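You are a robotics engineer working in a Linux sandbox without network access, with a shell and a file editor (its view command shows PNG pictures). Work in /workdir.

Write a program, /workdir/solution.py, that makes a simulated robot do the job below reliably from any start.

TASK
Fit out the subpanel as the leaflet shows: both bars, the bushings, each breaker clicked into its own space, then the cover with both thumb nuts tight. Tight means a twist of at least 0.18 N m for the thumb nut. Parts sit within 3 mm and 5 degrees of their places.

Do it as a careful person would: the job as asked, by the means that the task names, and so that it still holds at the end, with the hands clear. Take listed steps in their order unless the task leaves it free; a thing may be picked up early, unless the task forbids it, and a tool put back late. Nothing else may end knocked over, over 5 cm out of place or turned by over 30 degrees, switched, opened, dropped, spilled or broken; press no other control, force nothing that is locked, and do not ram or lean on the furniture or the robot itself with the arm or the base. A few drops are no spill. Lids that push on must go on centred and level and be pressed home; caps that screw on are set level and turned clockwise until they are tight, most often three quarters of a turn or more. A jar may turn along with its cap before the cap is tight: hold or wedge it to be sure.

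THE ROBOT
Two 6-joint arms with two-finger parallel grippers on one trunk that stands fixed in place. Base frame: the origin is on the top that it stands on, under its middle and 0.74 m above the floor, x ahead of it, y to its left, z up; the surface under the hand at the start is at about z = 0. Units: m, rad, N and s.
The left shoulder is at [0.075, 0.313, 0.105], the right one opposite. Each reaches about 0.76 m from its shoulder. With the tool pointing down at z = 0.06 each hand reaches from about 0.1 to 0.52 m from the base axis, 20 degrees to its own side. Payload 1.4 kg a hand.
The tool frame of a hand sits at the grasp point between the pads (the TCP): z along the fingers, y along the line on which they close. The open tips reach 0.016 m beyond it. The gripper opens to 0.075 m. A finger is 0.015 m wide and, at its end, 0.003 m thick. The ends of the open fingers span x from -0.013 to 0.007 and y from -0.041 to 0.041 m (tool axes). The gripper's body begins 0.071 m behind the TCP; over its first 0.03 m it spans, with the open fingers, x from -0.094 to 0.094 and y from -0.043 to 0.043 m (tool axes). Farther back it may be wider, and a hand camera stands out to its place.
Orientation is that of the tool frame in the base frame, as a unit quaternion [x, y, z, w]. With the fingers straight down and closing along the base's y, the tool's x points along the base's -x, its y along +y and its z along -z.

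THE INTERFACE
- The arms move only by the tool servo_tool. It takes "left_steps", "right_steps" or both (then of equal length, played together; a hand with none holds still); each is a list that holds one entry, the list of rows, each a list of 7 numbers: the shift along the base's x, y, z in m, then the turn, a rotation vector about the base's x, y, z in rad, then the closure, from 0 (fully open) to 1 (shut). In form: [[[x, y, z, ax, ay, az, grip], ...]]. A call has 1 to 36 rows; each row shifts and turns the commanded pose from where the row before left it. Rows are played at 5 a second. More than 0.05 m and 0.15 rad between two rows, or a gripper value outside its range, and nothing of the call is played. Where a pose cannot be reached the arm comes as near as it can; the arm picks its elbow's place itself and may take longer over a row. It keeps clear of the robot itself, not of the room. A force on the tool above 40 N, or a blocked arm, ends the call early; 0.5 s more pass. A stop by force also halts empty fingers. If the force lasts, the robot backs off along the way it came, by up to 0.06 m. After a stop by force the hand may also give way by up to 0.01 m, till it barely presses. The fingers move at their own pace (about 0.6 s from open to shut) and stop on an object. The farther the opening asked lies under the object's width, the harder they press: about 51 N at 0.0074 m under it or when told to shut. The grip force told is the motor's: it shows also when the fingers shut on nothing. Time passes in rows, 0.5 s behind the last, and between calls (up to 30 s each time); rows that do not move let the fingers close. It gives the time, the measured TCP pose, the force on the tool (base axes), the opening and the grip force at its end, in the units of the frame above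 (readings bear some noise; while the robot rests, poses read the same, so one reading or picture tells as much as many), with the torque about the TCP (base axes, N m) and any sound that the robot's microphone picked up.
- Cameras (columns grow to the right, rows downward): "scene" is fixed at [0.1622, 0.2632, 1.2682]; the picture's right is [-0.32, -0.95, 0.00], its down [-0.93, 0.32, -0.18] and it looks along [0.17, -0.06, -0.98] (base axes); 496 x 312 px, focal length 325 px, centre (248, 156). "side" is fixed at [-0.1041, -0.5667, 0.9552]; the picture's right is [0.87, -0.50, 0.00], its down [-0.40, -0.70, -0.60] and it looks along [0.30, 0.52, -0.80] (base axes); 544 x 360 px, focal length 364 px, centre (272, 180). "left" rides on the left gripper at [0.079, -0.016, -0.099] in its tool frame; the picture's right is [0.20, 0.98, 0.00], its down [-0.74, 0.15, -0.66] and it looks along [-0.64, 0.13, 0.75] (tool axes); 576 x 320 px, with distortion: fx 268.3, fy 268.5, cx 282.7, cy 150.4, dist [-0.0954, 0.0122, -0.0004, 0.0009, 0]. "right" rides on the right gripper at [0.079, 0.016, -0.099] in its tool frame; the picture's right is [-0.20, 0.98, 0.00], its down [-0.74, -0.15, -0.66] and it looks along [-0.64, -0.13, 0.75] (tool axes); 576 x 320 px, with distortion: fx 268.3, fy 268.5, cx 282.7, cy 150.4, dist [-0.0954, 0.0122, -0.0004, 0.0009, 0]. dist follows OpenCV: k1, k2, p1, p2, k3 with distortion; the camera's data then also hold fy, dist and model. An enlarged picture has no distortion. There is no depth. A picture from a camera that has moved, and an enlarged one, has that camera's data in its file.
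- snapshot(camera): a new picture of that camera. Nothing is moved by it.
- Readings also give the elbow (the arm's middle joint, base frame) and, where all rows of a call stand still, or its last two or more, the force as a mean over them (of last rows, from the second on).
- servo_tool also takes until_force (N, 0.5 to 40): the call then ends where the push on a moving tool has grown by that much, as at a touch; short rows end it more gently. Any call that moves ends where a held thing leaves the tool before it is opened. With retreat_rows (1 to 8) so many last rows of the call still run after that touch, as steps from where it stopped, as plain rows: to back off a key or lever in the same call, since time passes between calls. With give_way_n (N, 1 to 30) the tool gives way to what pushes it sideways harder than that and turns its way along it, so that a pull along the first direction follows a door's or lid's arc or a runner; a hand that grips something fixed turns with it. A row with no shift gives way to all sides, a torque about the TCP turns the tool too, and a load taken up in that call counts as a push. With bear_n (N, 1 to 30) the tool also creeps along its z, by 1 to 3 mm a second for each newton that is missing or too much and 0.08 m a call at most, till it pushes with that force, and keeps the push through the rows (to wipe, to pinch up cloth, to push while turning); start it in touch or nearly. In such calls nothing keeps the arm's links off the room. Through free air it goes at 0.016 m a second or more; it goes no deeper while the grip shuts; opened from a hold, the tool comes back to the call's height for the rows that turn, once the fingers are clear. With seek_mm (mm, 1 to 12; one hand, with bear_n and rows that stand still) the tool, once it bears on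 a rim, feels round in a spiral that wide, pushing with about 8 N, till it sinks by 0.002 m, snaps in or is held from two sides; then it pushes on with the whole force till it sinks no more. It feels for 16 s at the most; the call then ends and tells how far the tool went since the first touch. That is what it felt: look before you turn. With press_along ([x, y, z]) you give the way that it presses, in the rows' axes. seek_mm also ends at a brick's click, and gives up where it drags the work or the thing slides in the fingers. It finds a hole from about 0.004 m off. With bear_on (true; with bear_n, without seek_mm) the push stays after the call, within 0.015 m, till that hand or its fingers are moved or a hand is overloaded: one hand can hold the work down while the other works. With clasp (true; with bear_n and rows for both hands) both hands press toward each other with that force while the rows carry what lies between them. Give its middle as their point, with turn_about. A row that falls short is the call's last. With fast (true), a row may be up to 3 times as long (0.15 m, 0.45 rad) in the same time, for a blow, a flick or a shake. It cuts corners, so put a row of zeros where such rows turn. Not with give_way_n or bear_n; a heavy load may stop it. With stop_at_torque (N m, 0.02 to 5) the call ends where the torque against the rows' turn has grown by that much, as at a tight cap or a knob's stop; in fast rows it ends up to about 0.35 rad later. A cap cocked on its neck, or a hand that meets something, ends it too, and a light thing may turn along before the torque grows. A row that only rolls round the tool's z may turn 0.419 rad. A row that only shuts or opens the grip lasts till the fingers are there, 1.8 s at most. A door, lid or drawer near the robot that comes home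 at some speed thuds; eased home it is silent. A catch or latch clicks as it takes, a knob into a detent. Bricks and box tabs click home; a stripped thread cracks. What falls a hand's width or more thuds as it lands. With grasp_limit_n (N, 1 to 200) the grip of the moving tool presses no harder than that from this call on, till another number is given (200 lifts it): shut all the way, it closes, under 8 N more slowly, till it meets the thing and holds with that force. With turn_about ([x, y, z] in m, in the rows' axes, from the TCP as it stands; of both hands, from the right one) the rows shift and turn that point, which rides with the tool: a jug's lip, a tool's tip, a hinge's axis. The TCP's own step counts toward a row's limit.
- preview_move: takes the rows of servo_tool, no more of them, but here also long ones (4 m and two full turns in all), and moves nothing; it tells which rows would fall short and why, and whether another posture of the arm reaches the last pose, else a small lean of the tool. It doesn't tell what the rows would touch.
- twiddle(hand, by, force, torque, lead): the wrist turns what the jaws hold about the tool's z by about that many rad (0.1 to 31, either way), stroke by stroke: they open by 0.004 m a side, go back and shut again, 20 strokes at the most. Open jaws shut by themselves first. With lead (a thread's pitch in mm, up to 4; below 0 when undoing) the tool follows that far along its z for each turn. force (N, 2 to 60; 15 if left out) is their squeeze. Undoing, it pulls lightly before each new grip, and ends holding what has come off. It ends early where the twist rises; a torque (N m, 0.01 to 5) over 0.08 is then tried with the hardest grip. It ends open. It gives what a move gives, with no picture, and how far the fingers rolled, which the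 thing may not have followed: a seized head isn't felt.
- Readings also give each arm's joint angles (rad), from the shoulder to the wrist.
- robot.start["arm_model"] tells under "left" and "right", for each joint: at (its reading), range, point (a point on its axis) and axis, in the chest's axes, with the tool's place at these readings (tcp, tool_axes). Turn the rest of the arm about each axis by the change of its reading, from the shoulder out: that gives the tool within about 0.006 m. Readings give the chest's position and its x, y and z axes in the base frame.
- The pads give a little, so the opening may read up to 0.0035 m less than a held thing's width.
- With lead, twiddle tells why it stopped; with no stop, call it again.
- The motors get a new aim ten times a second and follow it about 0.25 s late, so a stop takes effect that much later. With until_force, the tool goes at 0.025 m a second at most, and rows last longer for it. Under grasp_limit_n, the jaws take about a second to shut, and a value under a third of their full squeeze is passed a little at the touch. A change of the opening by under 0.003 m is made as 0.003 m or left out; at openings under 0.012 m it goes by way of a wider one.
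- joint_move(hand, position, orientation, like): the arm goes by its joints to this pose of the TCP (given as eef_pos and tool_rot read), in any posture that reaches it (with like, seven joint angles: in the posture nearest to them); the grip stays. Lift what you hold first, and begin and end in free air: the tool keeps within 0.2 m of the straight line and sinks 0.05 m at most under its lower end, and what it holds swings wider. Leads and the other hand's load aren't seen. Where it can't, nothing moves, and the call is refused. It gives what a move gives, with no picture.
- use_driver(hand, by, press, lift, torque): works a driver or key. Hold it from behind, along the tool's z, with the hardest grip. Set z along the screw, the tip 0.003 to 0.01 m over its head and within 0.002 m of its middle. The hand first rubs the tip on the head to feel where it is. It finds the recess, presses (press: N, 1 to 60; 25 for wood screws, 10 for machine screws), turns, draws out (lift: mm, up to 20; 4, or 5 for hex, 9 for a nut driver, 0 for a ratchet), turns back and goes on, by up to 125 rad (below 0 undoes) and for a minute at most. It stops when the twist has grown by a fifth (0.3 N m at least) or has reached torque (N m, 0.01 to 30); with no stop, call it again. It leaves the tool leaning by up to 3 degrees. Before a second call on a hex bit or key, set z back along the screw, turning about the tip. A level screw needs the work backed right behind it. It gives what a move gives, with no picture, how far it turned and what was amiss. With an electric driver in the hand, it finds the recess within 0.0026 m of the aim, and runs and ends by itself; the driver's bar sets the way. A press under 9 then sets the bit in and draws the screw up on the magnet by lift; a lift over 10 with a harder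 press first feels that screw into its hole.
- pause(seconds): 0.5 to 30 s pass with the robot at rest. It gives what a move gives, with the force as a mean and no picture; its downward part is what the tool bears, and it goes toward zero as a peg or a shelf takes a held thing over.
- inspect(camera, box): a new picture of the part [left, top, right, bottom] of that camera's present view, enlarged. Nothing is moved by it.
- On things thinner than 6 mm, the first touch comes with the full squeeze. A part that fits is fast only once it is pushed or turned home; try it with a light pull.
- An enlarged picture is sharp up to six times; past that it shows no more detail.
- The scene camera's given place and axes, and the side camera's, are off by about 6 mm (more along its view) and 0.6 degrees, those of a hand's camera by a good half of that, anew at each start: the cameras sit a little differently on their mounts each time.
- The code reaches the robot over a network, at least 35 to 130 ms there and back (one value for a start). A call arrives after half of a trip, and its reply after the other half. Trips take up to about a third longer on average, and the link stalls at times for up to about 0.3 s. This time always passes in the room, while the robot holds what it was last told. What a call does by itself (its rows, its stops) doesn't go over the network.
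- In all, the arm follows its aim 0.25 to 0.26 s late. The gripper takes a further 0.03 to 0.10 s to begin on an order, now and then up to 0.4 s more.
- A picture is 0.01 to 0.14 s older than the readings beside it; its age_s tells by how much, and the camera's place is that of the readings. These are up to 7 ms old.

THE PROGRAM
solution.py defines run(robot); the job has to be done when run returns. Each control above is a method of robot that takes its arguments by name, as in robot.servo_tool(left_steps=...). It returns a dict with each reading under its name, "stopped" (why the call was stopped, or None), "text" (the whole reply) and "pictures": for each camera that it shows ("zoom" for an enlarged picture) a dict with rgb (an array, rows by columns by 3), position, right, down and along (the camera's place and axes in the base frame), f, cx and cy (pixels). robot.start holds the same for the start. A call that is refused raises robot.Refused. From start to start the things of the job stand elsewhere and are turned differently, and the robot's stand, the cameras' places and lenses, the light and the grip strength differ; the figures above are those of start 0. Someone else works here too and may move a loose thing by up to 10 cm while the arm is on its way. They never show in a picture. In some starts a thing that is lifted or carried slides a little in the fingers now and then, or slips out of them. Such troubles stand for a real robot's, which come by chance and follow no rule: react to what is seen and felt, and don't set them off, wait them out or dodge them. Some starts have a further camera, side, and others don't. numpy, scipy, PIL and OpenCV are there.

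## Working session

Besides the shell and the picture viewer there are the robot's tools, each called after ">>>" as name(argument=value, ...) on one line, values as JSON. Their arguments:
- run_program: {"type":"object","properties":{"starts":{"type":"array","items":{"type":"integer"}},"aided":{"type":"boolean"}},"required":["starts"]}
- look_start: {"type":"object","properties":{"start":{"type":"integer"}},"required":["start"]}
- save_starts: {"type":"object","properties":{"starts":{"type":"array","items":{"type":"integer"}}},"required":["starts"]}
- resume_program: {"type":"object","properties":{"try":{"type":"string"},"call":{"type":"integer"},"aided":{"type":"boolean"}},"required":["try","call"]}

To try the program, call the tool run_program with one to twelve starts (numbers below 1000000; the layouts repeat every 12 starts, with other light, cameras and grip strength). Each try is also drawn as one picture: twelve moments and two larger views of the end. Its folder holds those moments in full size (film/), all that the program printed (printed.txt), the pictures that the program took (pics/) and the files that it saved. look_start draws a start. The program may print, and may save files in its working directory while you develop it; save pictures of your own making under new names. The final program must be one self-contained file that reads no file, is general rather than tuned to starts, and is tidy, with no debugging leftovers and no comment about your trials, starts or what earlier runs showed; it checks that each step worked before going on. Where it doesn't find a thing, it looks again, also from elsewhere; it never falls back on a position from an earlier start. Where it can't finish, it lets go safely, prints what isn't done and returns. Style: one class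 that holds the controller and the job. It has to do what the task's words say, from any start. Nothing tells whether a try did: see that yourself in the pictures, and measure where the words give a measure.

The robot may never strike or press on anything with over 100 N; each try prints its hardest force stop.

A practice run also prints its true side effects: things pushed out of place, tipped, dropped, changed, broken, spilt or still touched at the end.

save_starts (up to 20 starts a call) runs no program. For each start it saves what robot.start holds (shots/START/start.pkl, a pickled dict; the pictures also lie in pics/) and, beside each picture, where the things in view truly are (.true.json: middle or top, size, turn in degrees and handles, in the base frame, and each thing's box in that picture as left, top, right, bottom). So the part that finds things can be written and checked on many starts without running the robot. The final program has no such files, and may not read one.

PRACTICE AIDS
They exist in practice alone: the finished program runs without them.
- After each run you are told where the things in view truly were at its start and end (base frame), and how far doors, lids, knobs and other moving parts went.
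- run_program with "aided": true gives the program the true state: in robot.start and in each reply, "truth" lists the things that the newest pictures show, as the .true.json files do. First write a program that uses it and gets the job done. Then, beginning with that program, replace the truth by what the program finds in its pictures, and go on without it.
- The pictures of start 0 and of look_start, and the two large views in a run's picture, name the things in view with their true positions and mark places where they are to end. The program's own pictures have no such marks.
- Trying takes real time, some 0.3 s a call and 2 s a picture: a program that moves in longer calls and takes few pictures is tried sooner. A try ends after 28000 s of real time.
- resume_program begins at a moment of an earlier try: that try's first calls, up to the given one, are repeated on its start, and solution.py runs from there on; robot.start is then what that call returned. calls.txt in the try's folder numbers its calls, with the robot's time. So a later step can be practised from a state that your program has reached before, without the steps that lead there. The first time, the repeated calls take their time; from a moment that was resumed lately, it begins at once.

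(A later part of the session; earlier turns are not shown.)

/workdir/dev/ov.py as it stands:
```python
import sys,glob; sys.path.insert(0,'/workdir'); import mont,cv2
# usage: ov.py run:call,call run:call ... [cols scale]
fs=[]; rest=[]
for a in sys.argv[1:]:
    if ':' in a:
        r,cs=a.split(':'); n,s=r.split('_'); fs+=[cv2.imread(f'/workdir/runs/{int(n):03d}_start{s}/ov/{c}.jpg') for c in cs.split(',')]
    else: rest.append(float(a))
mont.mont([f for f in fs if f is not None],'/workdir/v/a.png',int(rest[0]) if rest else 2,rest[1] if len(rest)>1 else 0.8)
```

```bash
cd /workdir/dev; python3 ov.py 57_300:680,699,727,744 2 0.7; ls ../runs/057_start300/ov | sort -n | awk -F. '$1>=670 && $1<=770' | tr '\n' ' '; grep -E "true-err" ../runs/057_start300/log.txt | awk '$1>=600 && $1<=760' | grep whbr | cut -c1-150 | head -20
```

```text
676.jpg 680.jpg 681.jpg 695.jpg 699.jpg 700.jpg 724.jpg 727.jpg 728.jpg 745.jpg 747.jpg 759.jpg 762.jpg 764.jpg 766.jpg  621   919   obs whbr T True n341 m0.83 s0 [0.0 -0.1 -0.1][0.0 -0.1 -0.0] j2.09 sh1.00 true-err [-2 -0 0] tilt 90
 633   946   obs whbr T True n147 m0.93 s0 [0.2 -0.0 0.2][0.0 -0.1 -0.1] j1.90 sh0.39 true-err [-2 -0 0] tilt 90
 676  1006   obs whbr T True n341 m0.83 s0 [0.0 -0.0 -0.1][0.0 -0.1 -0.0] j2.10 sh1.00 true-err [-2 -0 0] tilt 90
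 680  1023   obs whbr T True n333 m0.90 s1 [0.2 0.5 0.1][0.3 -0.3 -0.1] j2.23 sh0.97 true-err [-2 -0 0] tilt 90
 695  1037   obs whbr T True n341 m0.83 s0 [0.0 -0.0 -0.1][0.0 -0.1 0.0] j2.09 sh1.00 true-err [-2 -0 0] tilt 90
 699  1054   obs whbr T True n243 m0.74 s0 [0.0 -0.2 -0.0][0.1 -0.0 0.1] j1.93 sh0.86 true-err [-2 -0 0] tilt 90
 724  1078   obs whbr T True n340 m0.82 s0 [0.0 -0.0 -0.1][0.0 -0.1 -0.0] j2.09 sh1.00 true-err [-2 -0 0] tilt 90
 727  1094   obs whbr T True n262 m0.81 s0 [0.1 -0.4 -0.3][0.0 -0.0 -0.1] j1.95 sh0.93 true-err [-2 -0 0] tilt 90
 759  1128   obs whbr T True n347 m0.82 s0 [0.0 -0.0 -0.1][0.0 -0.1 0.0] j2.16 sh1.00 true-err [-2 -0 0] tilt 90[ WARN:0@0.013] global loadsave.cpp:275 findDecoder imread_('/workdir/runs/057_start300/ov/744.jpg'): can't open/read file: check file path/integrity
```

View /workdir/v/a.png

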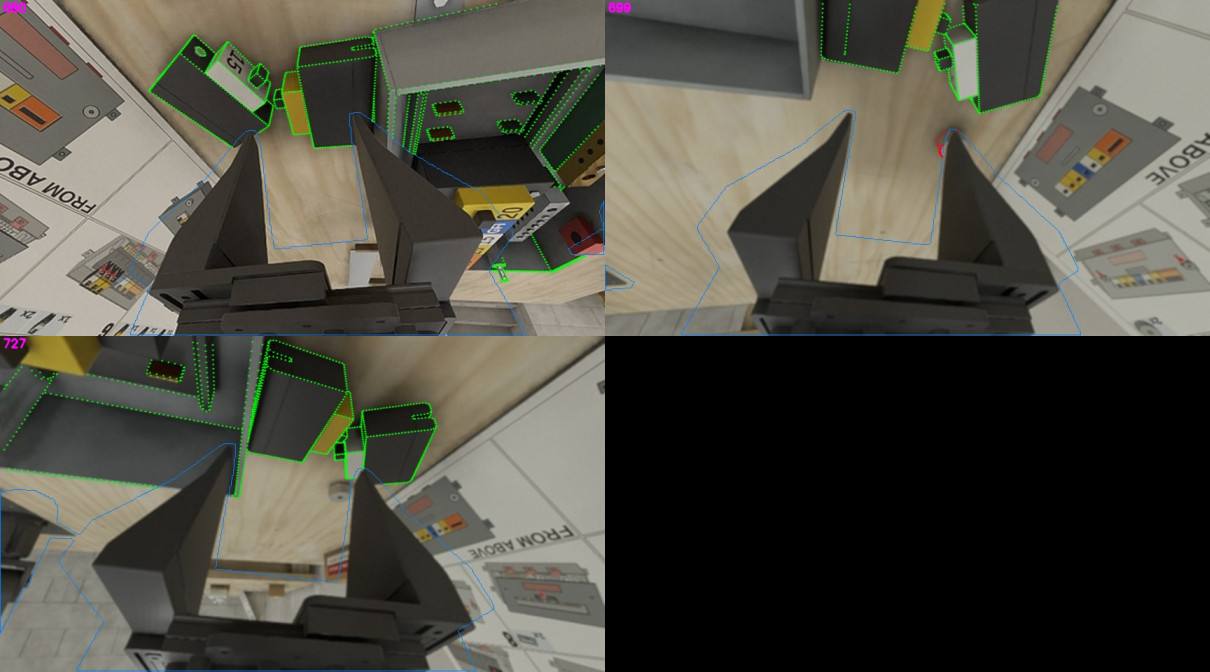

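```bash
cd /workdir/dev; sed -n '/def strain/,$p' ../src/g_move.py; sed -n '/^def finger/,/^def capsules/p;/^def clearance/,/^def /p' ../src/e_body.py
```

```text
    def strain(self, a, thing, places, grasps, exact=True, slack=0.0, banned=(), lift=LIFT, tight=False):
        """The cost of holding a thing at places by grasps; only the exact one heeds what is in the way.

        Banned are pairs of an arm and a tool pose that have failed.
        """
        tools = np.array(places)[:, None] @ np.array([g.G for g in grasps]).reshape(-1, 4, 4)
        q, lifted, margin = self.reach(a, tools, lift)
        cost = np.where(margin > -0.02 * slack, 0.35 * np.exp(-np.maximum(margin, 0) / 0.15), np.inf)
        for T in [T for b, T in banned if b is a]:
            cost[(norm(tools[..., :3, 3] - T[:3, 3], axis=-1) < 0.012) & (norm(tools[..., :3, :3] - T[:3, :3], axis=(2, 3)) < 0.22)] = np.inf
        which, parked = np.isfinite(cost), self.parking(self.other(a))
        if exact and which.any():
            openings = np.broadcast_to([g.opening for g in grasps], cost.shape)[which]
            q, lifted = q[which], lifted[which]
            room = np.concatenate([np.minimum(self.room(a, q[i], openings[i], thing, parked, 0.012, tight)[0],
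                                              as_room(self.leeway(a, lifted[i], openings[i], parked)))
                                   for i in np.array_split(np.arange(len(q)), 1 + len(q) // 500)])
            cost[which] += np.where(room > -MM * slack, (1.5 + 1.5 * tight) * np.exp(-np.maximum(room, -0.01) / 0.003), np.inf)
        return cost

    def reach(self, a, tools, lift=LIFT):
        """Postures for tool poses and for a little higher up, and what the joints have to spare (rad)."""
        offsets = self.x[a.slot][OFFSETS]
        (q, margin), (lifted, above) = (inverse(a.base, T, offsets) for T in (tools, shifted(tools, lift * way_out(tools))))
        return q, lifted, np.minimum(margin - 0.055, above - 0.015)

    @staticmethod
    def tipped(grasps, tips):
        """Grasps turned by some angles about the pads, so that a thing that is let go drops onto a face."""
        return [NS(G=g.G @ mm(z=10) @ ry(tip) @ mm(z=-10), opening=g.opening, cost=(tip / 17) ** 2) for tip in tips for g in grasps]

    @staticmethod
    def present_grasp(thing):
        return NS(**{**vars(thing.grasp), "G": inv(thing.T), "odd": True, "cost": 0})

    def first_grasps(self, thing, banned):
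        """The grasps to plan with, and what it costs each arm to begin with each."""
        grasps, here = thing.kind.grasps, self.place_of(thing)
        if thing.parent is not None and thing.parent is not self.box:
            return grasps + [self.present_grasp(thing)], np.array([[np.inf] * len(grasps) + [0 if a is thing.parent else np.inf]
                                                                   for a in self.arms])

        begin = np.array([self.strain(a, thing, [here], grasps, banned=banned, tight=not thing.flat)[0] for a in self.arms])
        for a in self.arms if (begin + [g.cost for g in grasps]).min() > 1.5 else ():
            for g, strain in self.best_ways(a, thing, here, odd_grasps)[::5]:
                grasps, begin = grasps + [g], np.c_[begin, [strain if b is a else np.inf for b in self.arms]]
        return grasps, begin

    def free_spots(self, thing):
        """Spots on the table where a thing could be put down, with the cost of each. The cover may go on its stand."""
        cover, spots = thing.kind.name == "cover", grid(600, 20) + [0, self.box.T[1, 3], 0.01]
        radius = 0.09 if cover else norm((thing.kind.shape.corners - thing.kind.shape.centre)[:, :2], axis=1).max()
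        spots = spots[(spots[:, 0] > 0.05) & (spots[:, 0] < 0.53)]
        obstacles = self.obstacles(thing) + [(SLAB, self.place_of(t) * [[1], [1], [0], [1]] + np.diag([0, 0, 1, 0]), 0)
                                             for t in self.loose() if t is not thing and t.kind.name == "cover"]
        room = np.min([clearance(obstacles, spots[:, None], np.zeros(1), radius + 0.07), self.over_slats(spots) + cover,
                       from_capsules(spots, POLE), *[norm(spots - a.plate[:3, 3], axis=1) - 0.09 for a in self.arms]], 0) - radius
        picked = []
        for i in np.argsort(norm(spots - self.box.T[:3, 3], axis=1) / 10 - room):
            if room[i] > 0.015 and all(norm(spots[i] - spots[j]) > 0.045 for j in picked):
                picked.append(i)
        return spots[picked] * [1, 1, 0], 0.8 * np.exp(-room[picked] / 0.02)

    def room_round(self, thing, places):
        """How far, up to some millimetres, a thing would stay from all else at each of some places."""
        s, skin = thing.kind.shape, apply(np.array(places), thing.kind.skin)
        others = np.vstack([apply(self.place_of(t), t.kind.skin) for t in self.things if t is not thing and not t.lost])
        return np.min([clearance(self.obstacles(thing), skin, np.zeros(skin.shape[1]), 0.015), from_capsules(skin, POLE).min(1),
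                       clearance([(s, np.eye(4), 0)], apply(inv(np.array(places)), others), np.zeros(len(others)), 0.015)], 0)

    def stopovers(self, thing, ways, every_rest):
        """Poses on the table where a thing could change hands, their costs, and the rough strain of each arm and grasp."""
        k, here = thing.kind, self.place_of(thing)
        spots, costs = self.free_spots(thing)
        costs += 0.6 * (norm(spots - here[:3, 3], axis=1) + norm(spots - self.box.T[:3, 3], axis=1))
        handy = np.min([np.abs(norm(spots - a.plate[:3, 3], axis=1) - 0.36) for a in self.arms], 0)
        near = np.argsort(costs + 3 * handy)[:25 if every_rest else None]
        lying = max(k.rests, key=lambda rest: rest[2, :3] @ here[2, :3])
        rests = [rest for rest in k.rests if rest is k.rests[0] or rest is lying or every_rest]
        places = np.array([shifted(rz(yaw) @ rest, spots[i]) for rest in rests for i in near for yaw in range(0, 360, 15)])
        strains = np.full((len(rests), 24 * len(near), 2, len(ways)), np.inf)
        for rest, some, table in zip(rests, np.split(places, len(rests)), strains) if len(near) else ():
            slender = k.family == "bar" and abs(rest[2, 0]) > 0.9
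            above = [i for i, g in enumerate(ways) if self.above_table(rest @ g.G, g.opening) and not (slender and g.cost)]
            for n, a in enumerate(self.arms):
                table[:, n, above] = self.strain(a, thing, some, [ways[i] for i in above], False) + 0.1
        blocked = np.where(self.room_round(thing, places) < 0.012, np.inf, 0) if len(near) and k.name == "cover" else 0
        return places, np.tile(np.repeat(costs[near], 24), len(rests)) + blocked, strains.reshape(-1, 2, len(ways))

    def plan(self, thing, goals, banned=()):
        """The next carry on the cheapest way to one of the goals: arm, grasp, where to, and whether that is the goal.

        Arms and grasps change on the table. Only if need be, the thing is also turned onto other faces there.
        """
        grasps, begin = self.first_grasps(thing, banned)
        at_goals = np.array([[self.fitting_strain(a, thing, goal, grasps, banned) for a in self.arms] for goal in goals])
        if not np.isfinite(begin.min() + at_goals.min()):
            return None
        return (self.cheapest(thing, goals, grasps, begin, at_goals, banned, False)
                or self.cheapest(thing, goals, grasps, begin, at_goals, banned, True))

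    def cheapest(self, thing, goals, grasps, begin, at_goals, banned, every_rest):
        """The first carry of the best chain of carries. What is in the way is only worked out for the stopovers on it."""
        own = np.array([g.cost for g in grasps]) + 1
        ways = self.tipped(grasps, TIPS if every_rest else (0,))
        places, stay, strains = [], np.zeros(0), np.zeros((0, 2, len(ways)))
        if (begin + own + at_goals.min(0)).min() > 2.4:
            places, stay, strains = self.stopovers(thing, ways, every_rest)
        exact, regular = np.zeros(len(places), bool), np.where([g.odd for g in grasps], np.inf, own)

        def putting(table):
            return (table + [g.cost for g in ways]).reshape(*table.shape[:-1], len(ways) // len(grasps), len(grasps)).min(-2)

        take, put = strains[..., :len(grasps)] + regular, putting(strains)
        while exact.sum() < 200:
            onward, from_place = at_goals.min(0), np.full(len(places), np.inf)
            for _ in range(3 if len(places) else 0):
                from_place = stay + 0.025 * exact.sum() * ~exact + (take + onward).min((1, 2))
                onward = np.minimum(onward, (put + from_place[:, None, None]).min(0))
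            total, carries = begin + own + onward, []
            cost = total.min()
            if not np.isfinite(cost):
                break
            while len(carries) < 5 and (not carries or carries[-1][2] is not None):
                n, i = np.unravel_index(total.argmin(), total.shape)
                p = None if at_goals[:, n, i].min() <= onward[n, i] else (put[:, n, i] + from_place).argmin()
                carries.append((n, i, p))
                total = total if p is None else take[p] + onward
            unsure = [p for _, _, p in carries if p is not None and not exact[p]]
            if not unsure:
                n, i, p = carries[0]
                return NS(thing=thing, arm=self.arms[n], grasp=grasps[i], final=p is None, cost=cost,
                          place=goals[at_goals[:, n, i].argmin()] if p is None else places[p])
            for p in unsure:
                for n, a in enumerate(self.arms):
                    chosen = np.flatnonzero(np.isfinite(strains[p, n]))
                    strains[p, n, chosen] = self.strain(a, thing, [places[p]], [ways[i] for i in chosen], banned=banned)[0]
                exact[p], take[p], put[p] = True, strains[p, :, :len(grasps)] + regular, putting(strains[p])

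    def best_ways(self, a, thing, place, ways):
        """The easiest touches or odd grasps of a thing and their strains, by a random search that narrows down."""
        draws = self.rng.uniform(-1, 1, (6000, 8))
        for slack in (8, 4, 2, 1, 0):
            every = ways(thing.kind, place, draws)
            picks = [NS(G=g.pick, opening=g.opening) for g in every]
            strains = self.strain(a, thing, [place], picks, slack=slack, banned=self.banned, tight=not (thing.flat or slack > 3))[0]
            best = np.argsort(strains + [g.cost for g in every])[:min(60, np.isfinite(strains).sum())]
            if not len(best):
                break
            draws = np.repeat([every[i].draw for i in best], 25, 0)
            draws = (draws + self.rng.normal(size=draws.shape) * [3, 3, 1, 1, 0.7, 0, 1, 4] * (0.04 + 0.01 * slack)).clip(-1, 1)
        return [(every[i], strains[i]) for i in best[::2]]

    def prospects(self, thing):
        """For each direction, the cost of moving a thing that way over the table and of picking it up there."""
        shifts = np.array([0.03, 0.06, 0.1])[:, None, None] * DIRECTIONS
        ways = np.array([[shifted(thing.T, share * shift) for share in np.linspace(0, 1, 7)] for shift in shifts.reshape(-1, 3)])
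        room, ends = self.room_round(thing, ways.reshape(-1, 4, 4)).reshape(len(ways), -1), ways[:, -1]
        picks = np.min([(self.strain(a, thing, ends, thing.kind.grasps) + [g.cost for g in thing.kind.grasps]).min(1) for a in self.arms], 0)
        awkward = np.min([np.abs(norm(ends[:, :3, 3] - a.plate[:3, 3], axis=1) - 0.32) for a in self.arms], 0)
        costs = np.minimum(picks, 4) + 10 * awkward + 3 * np.exp(-room[:, 1:].min(1) / (5 * MM))
        costs[(room < np.minimum(room[:, :1], 4 * MM) - 1.5 * MM).any(1)] = np.inf
        return (costs.reshape(3, -1) + 3 * norm(shifts, axis=2)).min(0)

    def plan_shift(self, thing):
        """The cheapest way to push or drag a thing toward where it is easier to pick up: an arm and its touch, if any."""
        costs, options = self.prospects(thing), []

        def promising(ways, *arguments):
            every = ways(*arguments)
            for touch in every:
                touch.cost += costs[(DIRECTIONS @ touch.direction).argmax()]
            return [touch for touch in every if touch.cost < costs.min() + 5]

        for ways in (shoves, partial(touches, drag=True)):
            for a in self.arms:
                for touch, strain in self.best_ways(a, thing, thing.T, partial(promising, ways)):
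                    ends = [shifted(thing.T, share * STROKE * touch.direction) for share in (0.5, 1)]
                    options.append((touch.cost + max(strain, *self.strain(a, thing, ends, [touch], tight=True)[:, 0]), a, touch))
        return min([(np.inf, None, None)] + options, key=lambda option: option[0])[1:]

    @staticmethod
    def above_table(T, opening):
        points, needs = hand_points("left", opening)
        return (points @ T[2, :3] + T[2, 3] > needs).all()

    def fitting_strain(self, a, thing, goal, grasps, banned):
        """The cost of holding a thing in its place, or as near to it as the fingers can go. Any grasp serves to poke."""
        cost = np.array([g.fitting if goal[2, 2] > 0.9 else 0.0 for g in grasps])
        which = np.flatnonzero(np.isfinite(cost))
        short = np.array([self.held_short(thing.kind, grasps[i]) for i in which])
        raised = [NS(G=shifted(grasps[i].G, height * UP), opening=grasps[i].opening) for i, height in zip(which, short)]
        cost[which] += 40 * short + self.strain(a, thing, [goal], raised, slack=1.5 if thing is a.held else 0.5, banned=banned,
                                                lift=(ENTRY[thing.kind.family] + 3) * MM - short[:, None])[0]
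        return cost

    @staticmethod
    def held_short(k, grasp):
        """How far above its seat a thing has to be let go, so that the fingers stay off the box's rim."""
        if k.name != "bushing" or grasp.axis != 0:
            return 0.0
        tips = apply(grasp.G, finger_points(0.032, 2 * MM))
        return (RIM + 3 - NOTCH_SEAT) * MM - tips[np.abs(tips[:, 1]) < 0.008, 2].min()
def finger(side, gap, first=0, last=None):
    """Corners (m, tool frame) of some levels of a finger."""
    return np.array([(x, side * (gap / MM / 2 + y), z) for z, x0, x1, thick in FINGER[first:last]
                     for x in (x0, x1) for y in (0, thick)]) * MM


def stalk(hand):
    """The middle of a hand's camera, and where its stalk leaves the wrist (tool frame)."""
    return np.array([0.086, 0.017 if hand == "right" else -0.017, -0.108]), np.array([-0.044, 0, -0.112])


def hand_bodies(hand, gap):
    camera, root = stalk(hand)
    return ([finger(s, gap, i, i + 2) for s in (-1, 1) for i in range(len(FINGER) - 1)] + PALM
            + [tube(camera, camera, 0.024), tube(camera, root, 0.012)])


def arm_bodies(frames, hand, gap):
    """Convex bodies of an arm, as points in the base frame."""
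    at = [T[:3, 3] for T in frames]
    crook = apply(frames[2], np.array([-0.055, 0, 0.045]))
    return ([tube(at[0], at[0] + 0.1 * UP, 0.045), tube(at[1], at[2], 0.045), tube(at[2], crook, 0.052),
             tube(crook, at[3], 0.045), tube(at[3], at[4], 0.052), tube(at[4], apply(frames[5], 0.05 * UP), 0.045)]
            + [apply(frames[6], body) for body in hand_bodies(hand, gap)])


def along_edges(solid, spacing):
    """Points on the edges of a prism."""
    k = len(solid) // 2
    pairs = [(a + i, a + (i + 1) % k) for a in (0, k) for i in range(k)] + [(i, k + i) for i in range(k)]
    points = np.vstack([np.linspace(solid[a], solid[b], int(norm(solid[a] - solid[b]) / spacing) + 2) for a, b in pairs])
    return np.unique(points.round(5), axis=0)


def finger_points(gap, spacing, ribs=(0.5,)):
    """Points along the fingers' edges, and along some lines on their backs."""
    levels = [finger(side, gap).reshape(-1, 4, 3) for side in (-1, 1)]
    rails = [r[:, k] for r in levels for k in range(4)] + [r[2:, 1] + t * (r[2:, 3] - r[2:, 1]) for r in levels for t in ribs]
    return np.vstack([np.linspace(a, b, int(norm(a - b) / spacing) + 1, endpoint=False)
                      for rail in rails for a, b in zip(rail, rail[1:])])


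def hand_outline(hand, tight):
    """Points (tool frame) on or in the shut hand, how each moves as the hand opens, and the room (m) that each needs.

    For tight places there are more points, and the fingers need hardly any room.
    """
    camera, root = stalk(hand)
    fingers = finger_points(1e-6, 0.003, (0.2, 0.45, 0.7)) if tight else finger_points(1e-6, 0.009)
    palm = along_edges(PALM[0], 0.012)
    balls = [(camera, 0.019), (root - 0.013 * UP, 0.034)] + [(root + t * (camera - root), 0.009) for t in (0.4, 0.55, 0.7, 0.85)]
    points = np.vstack([fingers, palm, [centre for centre, _ in balls]])
    opens = np.sign(points) * [0, 0.5, 0] * (np.arange(len(points)) < len(fingers))[:, None]
    radii = np.r_[np.zeros(len(fingers) + len(palm)), [radius for _, radius in balls]]
    margins = 0.0005 + 0.04 * norm(points - [0, 0, 0.014], axis=1)
    return points, opens, radii + np.where(tight & (points[:, 2] > -0.04), 0, margins)


OUTLINES = {(hand, tight): hand_outline(hand, tight) for hand in HANDS for tight in (False, True)}


def hand_points(hand, gaps, tight=False):
    points, opens, needs = OUTLINES[hand, tight]
    return points + np.asarray(gaps)[..., None, None] * opens, needs


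def capsules(frames):
def clearance(obstacles, points, needs, most):
    """For sets of points (sets, n, 3), the least room that is left to shapes at their places."""
    flat, need = points.reshape(-1, 3), np.tile(needs, len(points))
    out = np.full(len(flat), most)
    for s, T, extra in obstacles:
        corners, reach = apply(T, s.corners), out + need + extra
        low, high = corners.min(0), corners.max(0)
        i = np.flatnonzero(flat[:, 2] < high[2] + reach)
        i = i[(np.maximum(low[:2] - flat[i, :2], flat[i, :2] - high[:2]) < reach[i, None]).all(1)]
        if len(i):
            out[i] = from_solids(s.solids, s.hulls, apply(inv(T), flat[i]), reach[i]) - need[i] - extra
    return out.reshape(points.shape[:2]).min(1)


FOOT = shape([(block(-38, 38, -102, 102, 0, 8), "dark")], step=50, patch=50)
POLE = [(np.array([-0.02, 0, 0]), np.array([-0.02, 0, 0.03]), 0.064), (np.array([-0.02, 0, 0]), np.array([-0.2, 0, 0.6]), 0.04)]
TRUNK = [tube(*capsule) for capsule in POLE]

# The robot's own idea of its body, which it never lets overlap: frame (0: the arm's plate), ends and radius (mm).
GUARDED = [(1, (11, 0, 117), (24, 0, 106), 51), (2, (14, 0, 30), (-33, 0, 252), 45), (3, (0, -34, 10), (-20, 34, 20), 62)]
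GUARDED_POLE = [(0, (22, 0, 18), (0, 0, 74), 46), (0, (35, 0, 0), (-177, 0, 600), 28)]
GUARDED_ARM = [(4, (20, 0, 9), (-56, 0, 76), 34), (3, (-30, 0, 100), (0, 0, 252), 28)]


def guarded_hand(hand):
```

```bash
cd /workdir/dev; sed -n '/^def box_shape/,/^def /p' ../src/b_shapes.py | head -30; sed -n 90,100p ../src/b_shapes.py; sed -n '/^def axes_of/,$p' ../src/e_body.py; grep -n "^FINGER\|^SLAB" -A2 ../src/*.py
```

```text
def box_shape():
    steel = [block(-95, 95, -145, 145, 0, 3), block(92, 95, -145, 145, 3, RIM), block(-95, -92, -145, 145, 3, 40)]
    cuts = [-145, -82, -58, -12, 12, 58, 82, 145]
    steel += [block(-95, -92, cuts[i], cuts[i + 1], 40, RIM) for i in (0, 2, 4, 6)]
    dark, small = [block(RAIL_X - 44, RAIL_X + 44, -109, 109, 3, RAIL_TOP)], []
    for s in (-1, 1):
        steel.append(block(-92, 92, s * 142, s * 145, 3, RIM))
        lip = [(RAIL_TOP, 37.5), (18, 37.5), (22, 40.5), (22, 44), (RAIL_TOP, 44)]
        dark.append(prism([(z, RAIL_X + s * x) for z, x in lip], -109, 109, 1))
        small.append(block(BAR_X - 7.8, BAR_X + 7.8, s * BAR_Y - 45.8, s * BAR_Y + 45.8, 3, BAR_SEAT))
        small += [prism(ring(BAR_X, s * BAR_Y + y, 2.8), BAR_SEAT, 36) for y in (-32, 32)]
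        small += [prism(ring(POST_X, s * POST_Y, 6.5, 16), 3, 61), prism(ring(POST_X, s * POST_Y, 3), 61, POST_TOP)]
    for y in (np.arange(8) - 3.5) * PITCH:
        small += [block(40, 56, y - 0.9, y + 0.9, RAIL_TOP, 23), block(-4, 8, y - 0.9, y + 0.9, RAIL_TOP, 22)]
    return shape([(s, "any") for s in steel] + [(s, "dark") for s in dark] + [(s, None) for s in small],
                 step=3.0, patch=12.0)


def breaker_shape(colour, poles):


COLOURS = ["wood", "dark", "grey", "white", "red", "orange", "yellow", "blue", "brass", "brown", "any"]
PITCH, RAIL_X, RAIL_TOP, RIM = 25.4, 26.0, 12.0, 62.0
BAR_X, BAR_Y, BAR_SEAT = -51.0, 58.0, 26.0
WALL_X, NOTCHES, NOTCH_SEAT = -93.5, (70.0, 0.0, -70.0), 36.0
POST_X, POST_Y, POST_TOP, THREAD = -35.0, 126.0, 77.0, 5.5
STAND = 10 * MM


def box_shape():
def axes_of(y, z):
    """Poses at the origin, by their y and z axes."""
    T = np.tile(np.eye(4), (len(y), 1, 1))
    T[:, :3, :3] = np.stack([np.cross(y, z), y, z], -1)
    return T


def touches(k, place, draws, drag=False):
    """Ways to set fingertips on the top of a thing, in the form of grasps, from rows of numbers between -1 and 1.

    A row tells where on the top, how the tool leans and is turned, whether the shut tips or one open finger touch, and
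    the way to drag. For that the tips stand behind the middle and point a little ahead, or else the thing would tip.
    """
    s, found = k.shape, []
    top = apply(place, s.spot[s.facing @ place[2, :3] > 0.5])
    top = top[top[:, 2] > top[:, 2].max() - 2 * MM]
    for mode, (opening, sides) in enumerate(((OPEN, (-1,)), (0.0, (-1, 1)), (OPEN, (1,)))):
        rows = draws[np.digitize(draws[:, 5], (-0.33, 0.33)) == mode]
        directions = turn(2, 3.5 * rows[:, 6])[:, :3, 0]
        best = top.mean(0) - drag * np.minimum(0.7 * ((top.mean(0) - top) @ directions.T).max(0), 8 * MM)[:, None] * directions
        wanted = best[:, :2] + rows[:, :2] * np.ptp(top, axis=0)[:2] / 2
        spots = top[norm(wanted[:, None] - top[:, :2], axis=2).argmin(1)]
        spots += (best - spots) * (0.6 if k.name == "nut" else 0.3)
        tools = turn(0, rows[:, 2]) @ turn(1, rows[:, 3]) @ DOWN @ turn(2, 3.5 * rows[:, 4])
        tips = apply(tools, np.vstack([finger(side, opening, 0, 1) for side in sides]))
        weights = np.exp(-(tips @ (UP + 0.25 * drag * directions)[..., None]) / MM)
        tools[:, :3, 3] = spots - (weights * tips).sum(1) / weights.sum(1)
        points = apply(tools, np.vstack([finger(side, opening) for side in (-1, 1)]))
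        points[points[..., 2] > top[0, 2] - 1.5 * MM] += UP
        free = clearance([(s, place, 0)], points, np.zeros(points.shape[1]), 0.01) > 6 * MM if len(rows) else []
        costs = 2 * (2 + tools[:, 2, 2]) + (norm(spots - best, axis=1) / (0.005 if drag else 0.015)) ** 2 + 5 * opening \
            + 5 * drag * np.maximum(0.1 - (tools[:, :3, 2] * directions).sum(1), 0)
        found += [NS(G=G, pick=G, opening=opening, direction=direction, cost=cost, draw=row, on_top=True)
                  for G, direction, cost, row in zip(inv(place) @ tools[free], directions[free], costs[free], rows[free])]
    return found


def shoves(k, place, draws):
    """Ways to set fingertips just behind a thing, in the form of grasps, from rows of numbers between -1 and 1.

    A row tells how high up, how the tool leans and is turned, which finger pushes, toward where, and how far the hand is open.
    """
    corners, centre = apply(place, k.shape.corners), apply(place, k.shape.centre)
    bottom, top, fingers = corners[:, 2].min(), corners[:, 2].max(), finger_points(1e-6, 3 * MM)
    heights = bottom + 9 * MM + draws[:, 0].clip(0) * max(top - bottom - 14 * MM, 0)
    fingers = fingers[fingers[:, 2] > -0.04]
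    openings, directions = (OPEN * (0.6 + 0.8 * draws[:, 7])).clip(0, OPEN), turn(2, 3.5 * draws[:, 6])[:, :3, 0]
    tools = turn(0, draws[:, 2]) @ turn(1, draws[:, 3]) @ DOWN @ turn(2, 3.5 * draws[:, 4])
    points = apply(tools, fingers + np.sign(fingers) * [0, 0.5, 0] * openings[:, None, None])
    pushing = (fingers[:, 1] * draws[:, 5:6] > 0) | (openings[:, None] == 0)
    tools[:, 2, 3] = heights - np.where(pushing, points[..., 2], np.inf).min(1)
    ahead = np.where(pushing & (points[..., 2] + tools[:, 2:3, 3] < top + MM), np.einsum("npi,ni->np", points, directions), -np.inf)
    weights = np.exp((ahead - ahead.max(1, keepdims=True)) / (2 * MM))[..., None]
    front = (weights * points).sum(1) / weights.sum(1)
    back = ((corners - centre) @ directions.T).min(0) - 3.5 * MM - ahead.max(1) + (front * directions).sum(1)
    tools[:, :2, 3] = (centre + back[:, None] * directions - front)[:, :2]
    points += tools[:, None, :3, 3]
    free = (points[..., 2].min(1) > 3 * MM) & (clearance([(k.shape, place, 0)], points, np.zeros(len(fingers)), 0.01) > 2 * MM)
    costs = 1 + tools[:, 2, 2] + 20 * (heights - bottom)
    return [NS(G=G, pick=G, opening=openings[i], direction=directions[i], cost=costs[i], draw=draws[i], on_top=False)
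            for i, G in zip(np.flatnonzero(free), inv(place) @ tools[free])]


def pokes(bar, k, place, direction):
    """Poses of a bar that slants down over a thing, with its end behind it and ready to draw it in a direction."""
    corners, found = apply(place, k.shape.corners), []
    for slant in (45, 52, 60):
        T = turn(2, np.arctan2(direction[1], direction[0])) @ ry(-slant)
        T = shifted(T, (5 * MM - apply(T, bar.shape.corners)[:, 2].min()) * UP + apply(place, k.shape.centre) * [1, 1, 0])
        edges = apply(T, bar.shape.edge)
        front = (edges[edges[:, 2] < corners[:, 2].max() + MM] @ direction).max()
        found.append(shifted(T, ((corners @ direction).min() - front - 4 * MM) * direction))
    return found


def odd_grasps(k, place, draws):
    """Grasps for a thing that lies awkwardly, from rows of numbers between -1 and 1. Askew fingers square it up.

    A row tells where on a face, how the tool leans, how it is skewed, and which block of the thing it closes on.
    """
    found, blocks = [], [(*grip, flip) for grip in grips_of(k) for flip in (-1, 1) if abs(place[2, grip[0]]) < 0.8]
    pad = np.array([(x, 0, z) for z in np.arange(15.3, -12, -1.5) for x in np.arange(4.3, -7 - 0.75 * (16 - z), -2)]) * MM
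    fingers = finger_points(1e-6, 3 * MM)
    fingers = fingers[fingers[:, 2] > -0.04]
    for n, (axis, low, high, flip) in enumerate(blocks):
        rows = draws[np.digitize(draws[:, 5], np.linspace(-1, 1, len(blocks) + 1)[1:-1]) == n]
        low, high = np.array(low) * MM, np.array(high) * MM
        width, thin = high[axis] - low[axis], high[axis] - low[axis] < 0.017
        spin = turn(2, rows[:, 6] * np.pi / 2 * (k.family == "nut" and axis == 1))
        z = -(turn(0, rows[:, 2]) @ turn(1, rows[:, 3]))[:, :3, 2]
        y = flip * (turn(2, rows[:, 4] * (0.8 if thin else 0.4)) @ place @ spin)[:, :3, axis]
        y = np.cross(z, np.cross(UP, y))
        G = inv(place @ spin) @ axes_of(y / norm(y, axis=1)[:, None], z)
        aim = (low + high) / 2 + np.insert(rows[:, :2], axis, 0, 1) * (high - low) / 2
        G[:, :3, 3] = aim - G[:, :3, :3] @ [-0.001, 0, 0.016]
        askew, areas = np.arccos(np.abs(G[:, axis, 1]).clip(0.3, 1)), []
        for side in (-1, 1):
            points = apply(G, pad) + side * G[:, None, :3, 1] * (width / 2 / np.cos(askew))[:, None, None]
            areas.append(3 * np.delete((points > low) & (points < high), axis, -1).all(-1).sum(1))
        area = np.min(areas, 0)
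        opening = np.minimum(width / np.cos(askew) + 0.018 * np.tan(askew) + (8 + 3 * rows[:, 7]) * MM, OPEN)
        i = np.flatnonzero((area > 25) & (askew < rad(50 if thin else 35)))
        points = apply(spin[i] @ G[i], fingers + np.sign(fingers) * [0, 0.5, 0] * opening[i, None, None])
        room = clearance([(k.shape, np.eye(4), 0)], points, np.zeros(len(fingers)), 0.01) if len(i) else np.zeros(0)
        cost = 1 + (askew[i] / rad(25 if thin else 15)) ** 2 + 60 / area[i] + 10 * norm(aim[i] - k.shape.centre, axis=1) \
            + 4 * np.exp(-room / (1.2 * MM))
        for j, c in zip(i[room > 1.5 * MM], cost[room > 1.5 * MM]):
            swing = np.cross(G[j, :3, 1], np.eye(3)[axis] * np.sign(G[j, axis, 1])) / np.sinc(askew[j] / np.pi)
            found.append(NS(G=spin[j] @ about(aim[j], np.r_[0, 0, 0, swing]) @ G[j], pick=spin[j] @ G[j], width=width,
                            opening=opening[j], axis=axis, odd=True, cost=c, fitting=np.inf, draw=rows[j]))
    return found


for each in KINDS.values():
    each.grasps = ways_to_hold(each) if each.name not in ("box", "leaflet", "carton") else []
    skin = np.vstack([each.shape.edge, each.shape.spot])
    each.skin = np.vstack([each.shape.corners[::1 + len(each.shape.corners) // 50], skin[::1 + len(skin) // 110]])
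../src/b_shapes.py:217:SLAB = shape([(block(-97, 97, -147, 147, 0, 20), "grey")], step=50, patch=50)
--
../src/e_body.py:13:FINGER = [(16, -7, 5, 3), (8, -13, 7, 5), (0, -20, 7, 8), (-22, -42, 8, 15), (-37, -62, 9, 23), (-50, -94, 10, 30),
../src/e_body.py-14-          (-64, -94, 10, 30)]
../src/e_body.py-15-PALM = [block(-94, 10, -48, 48, -88, -62), block(-94, -10, -34, 34, -140, -88)]
```

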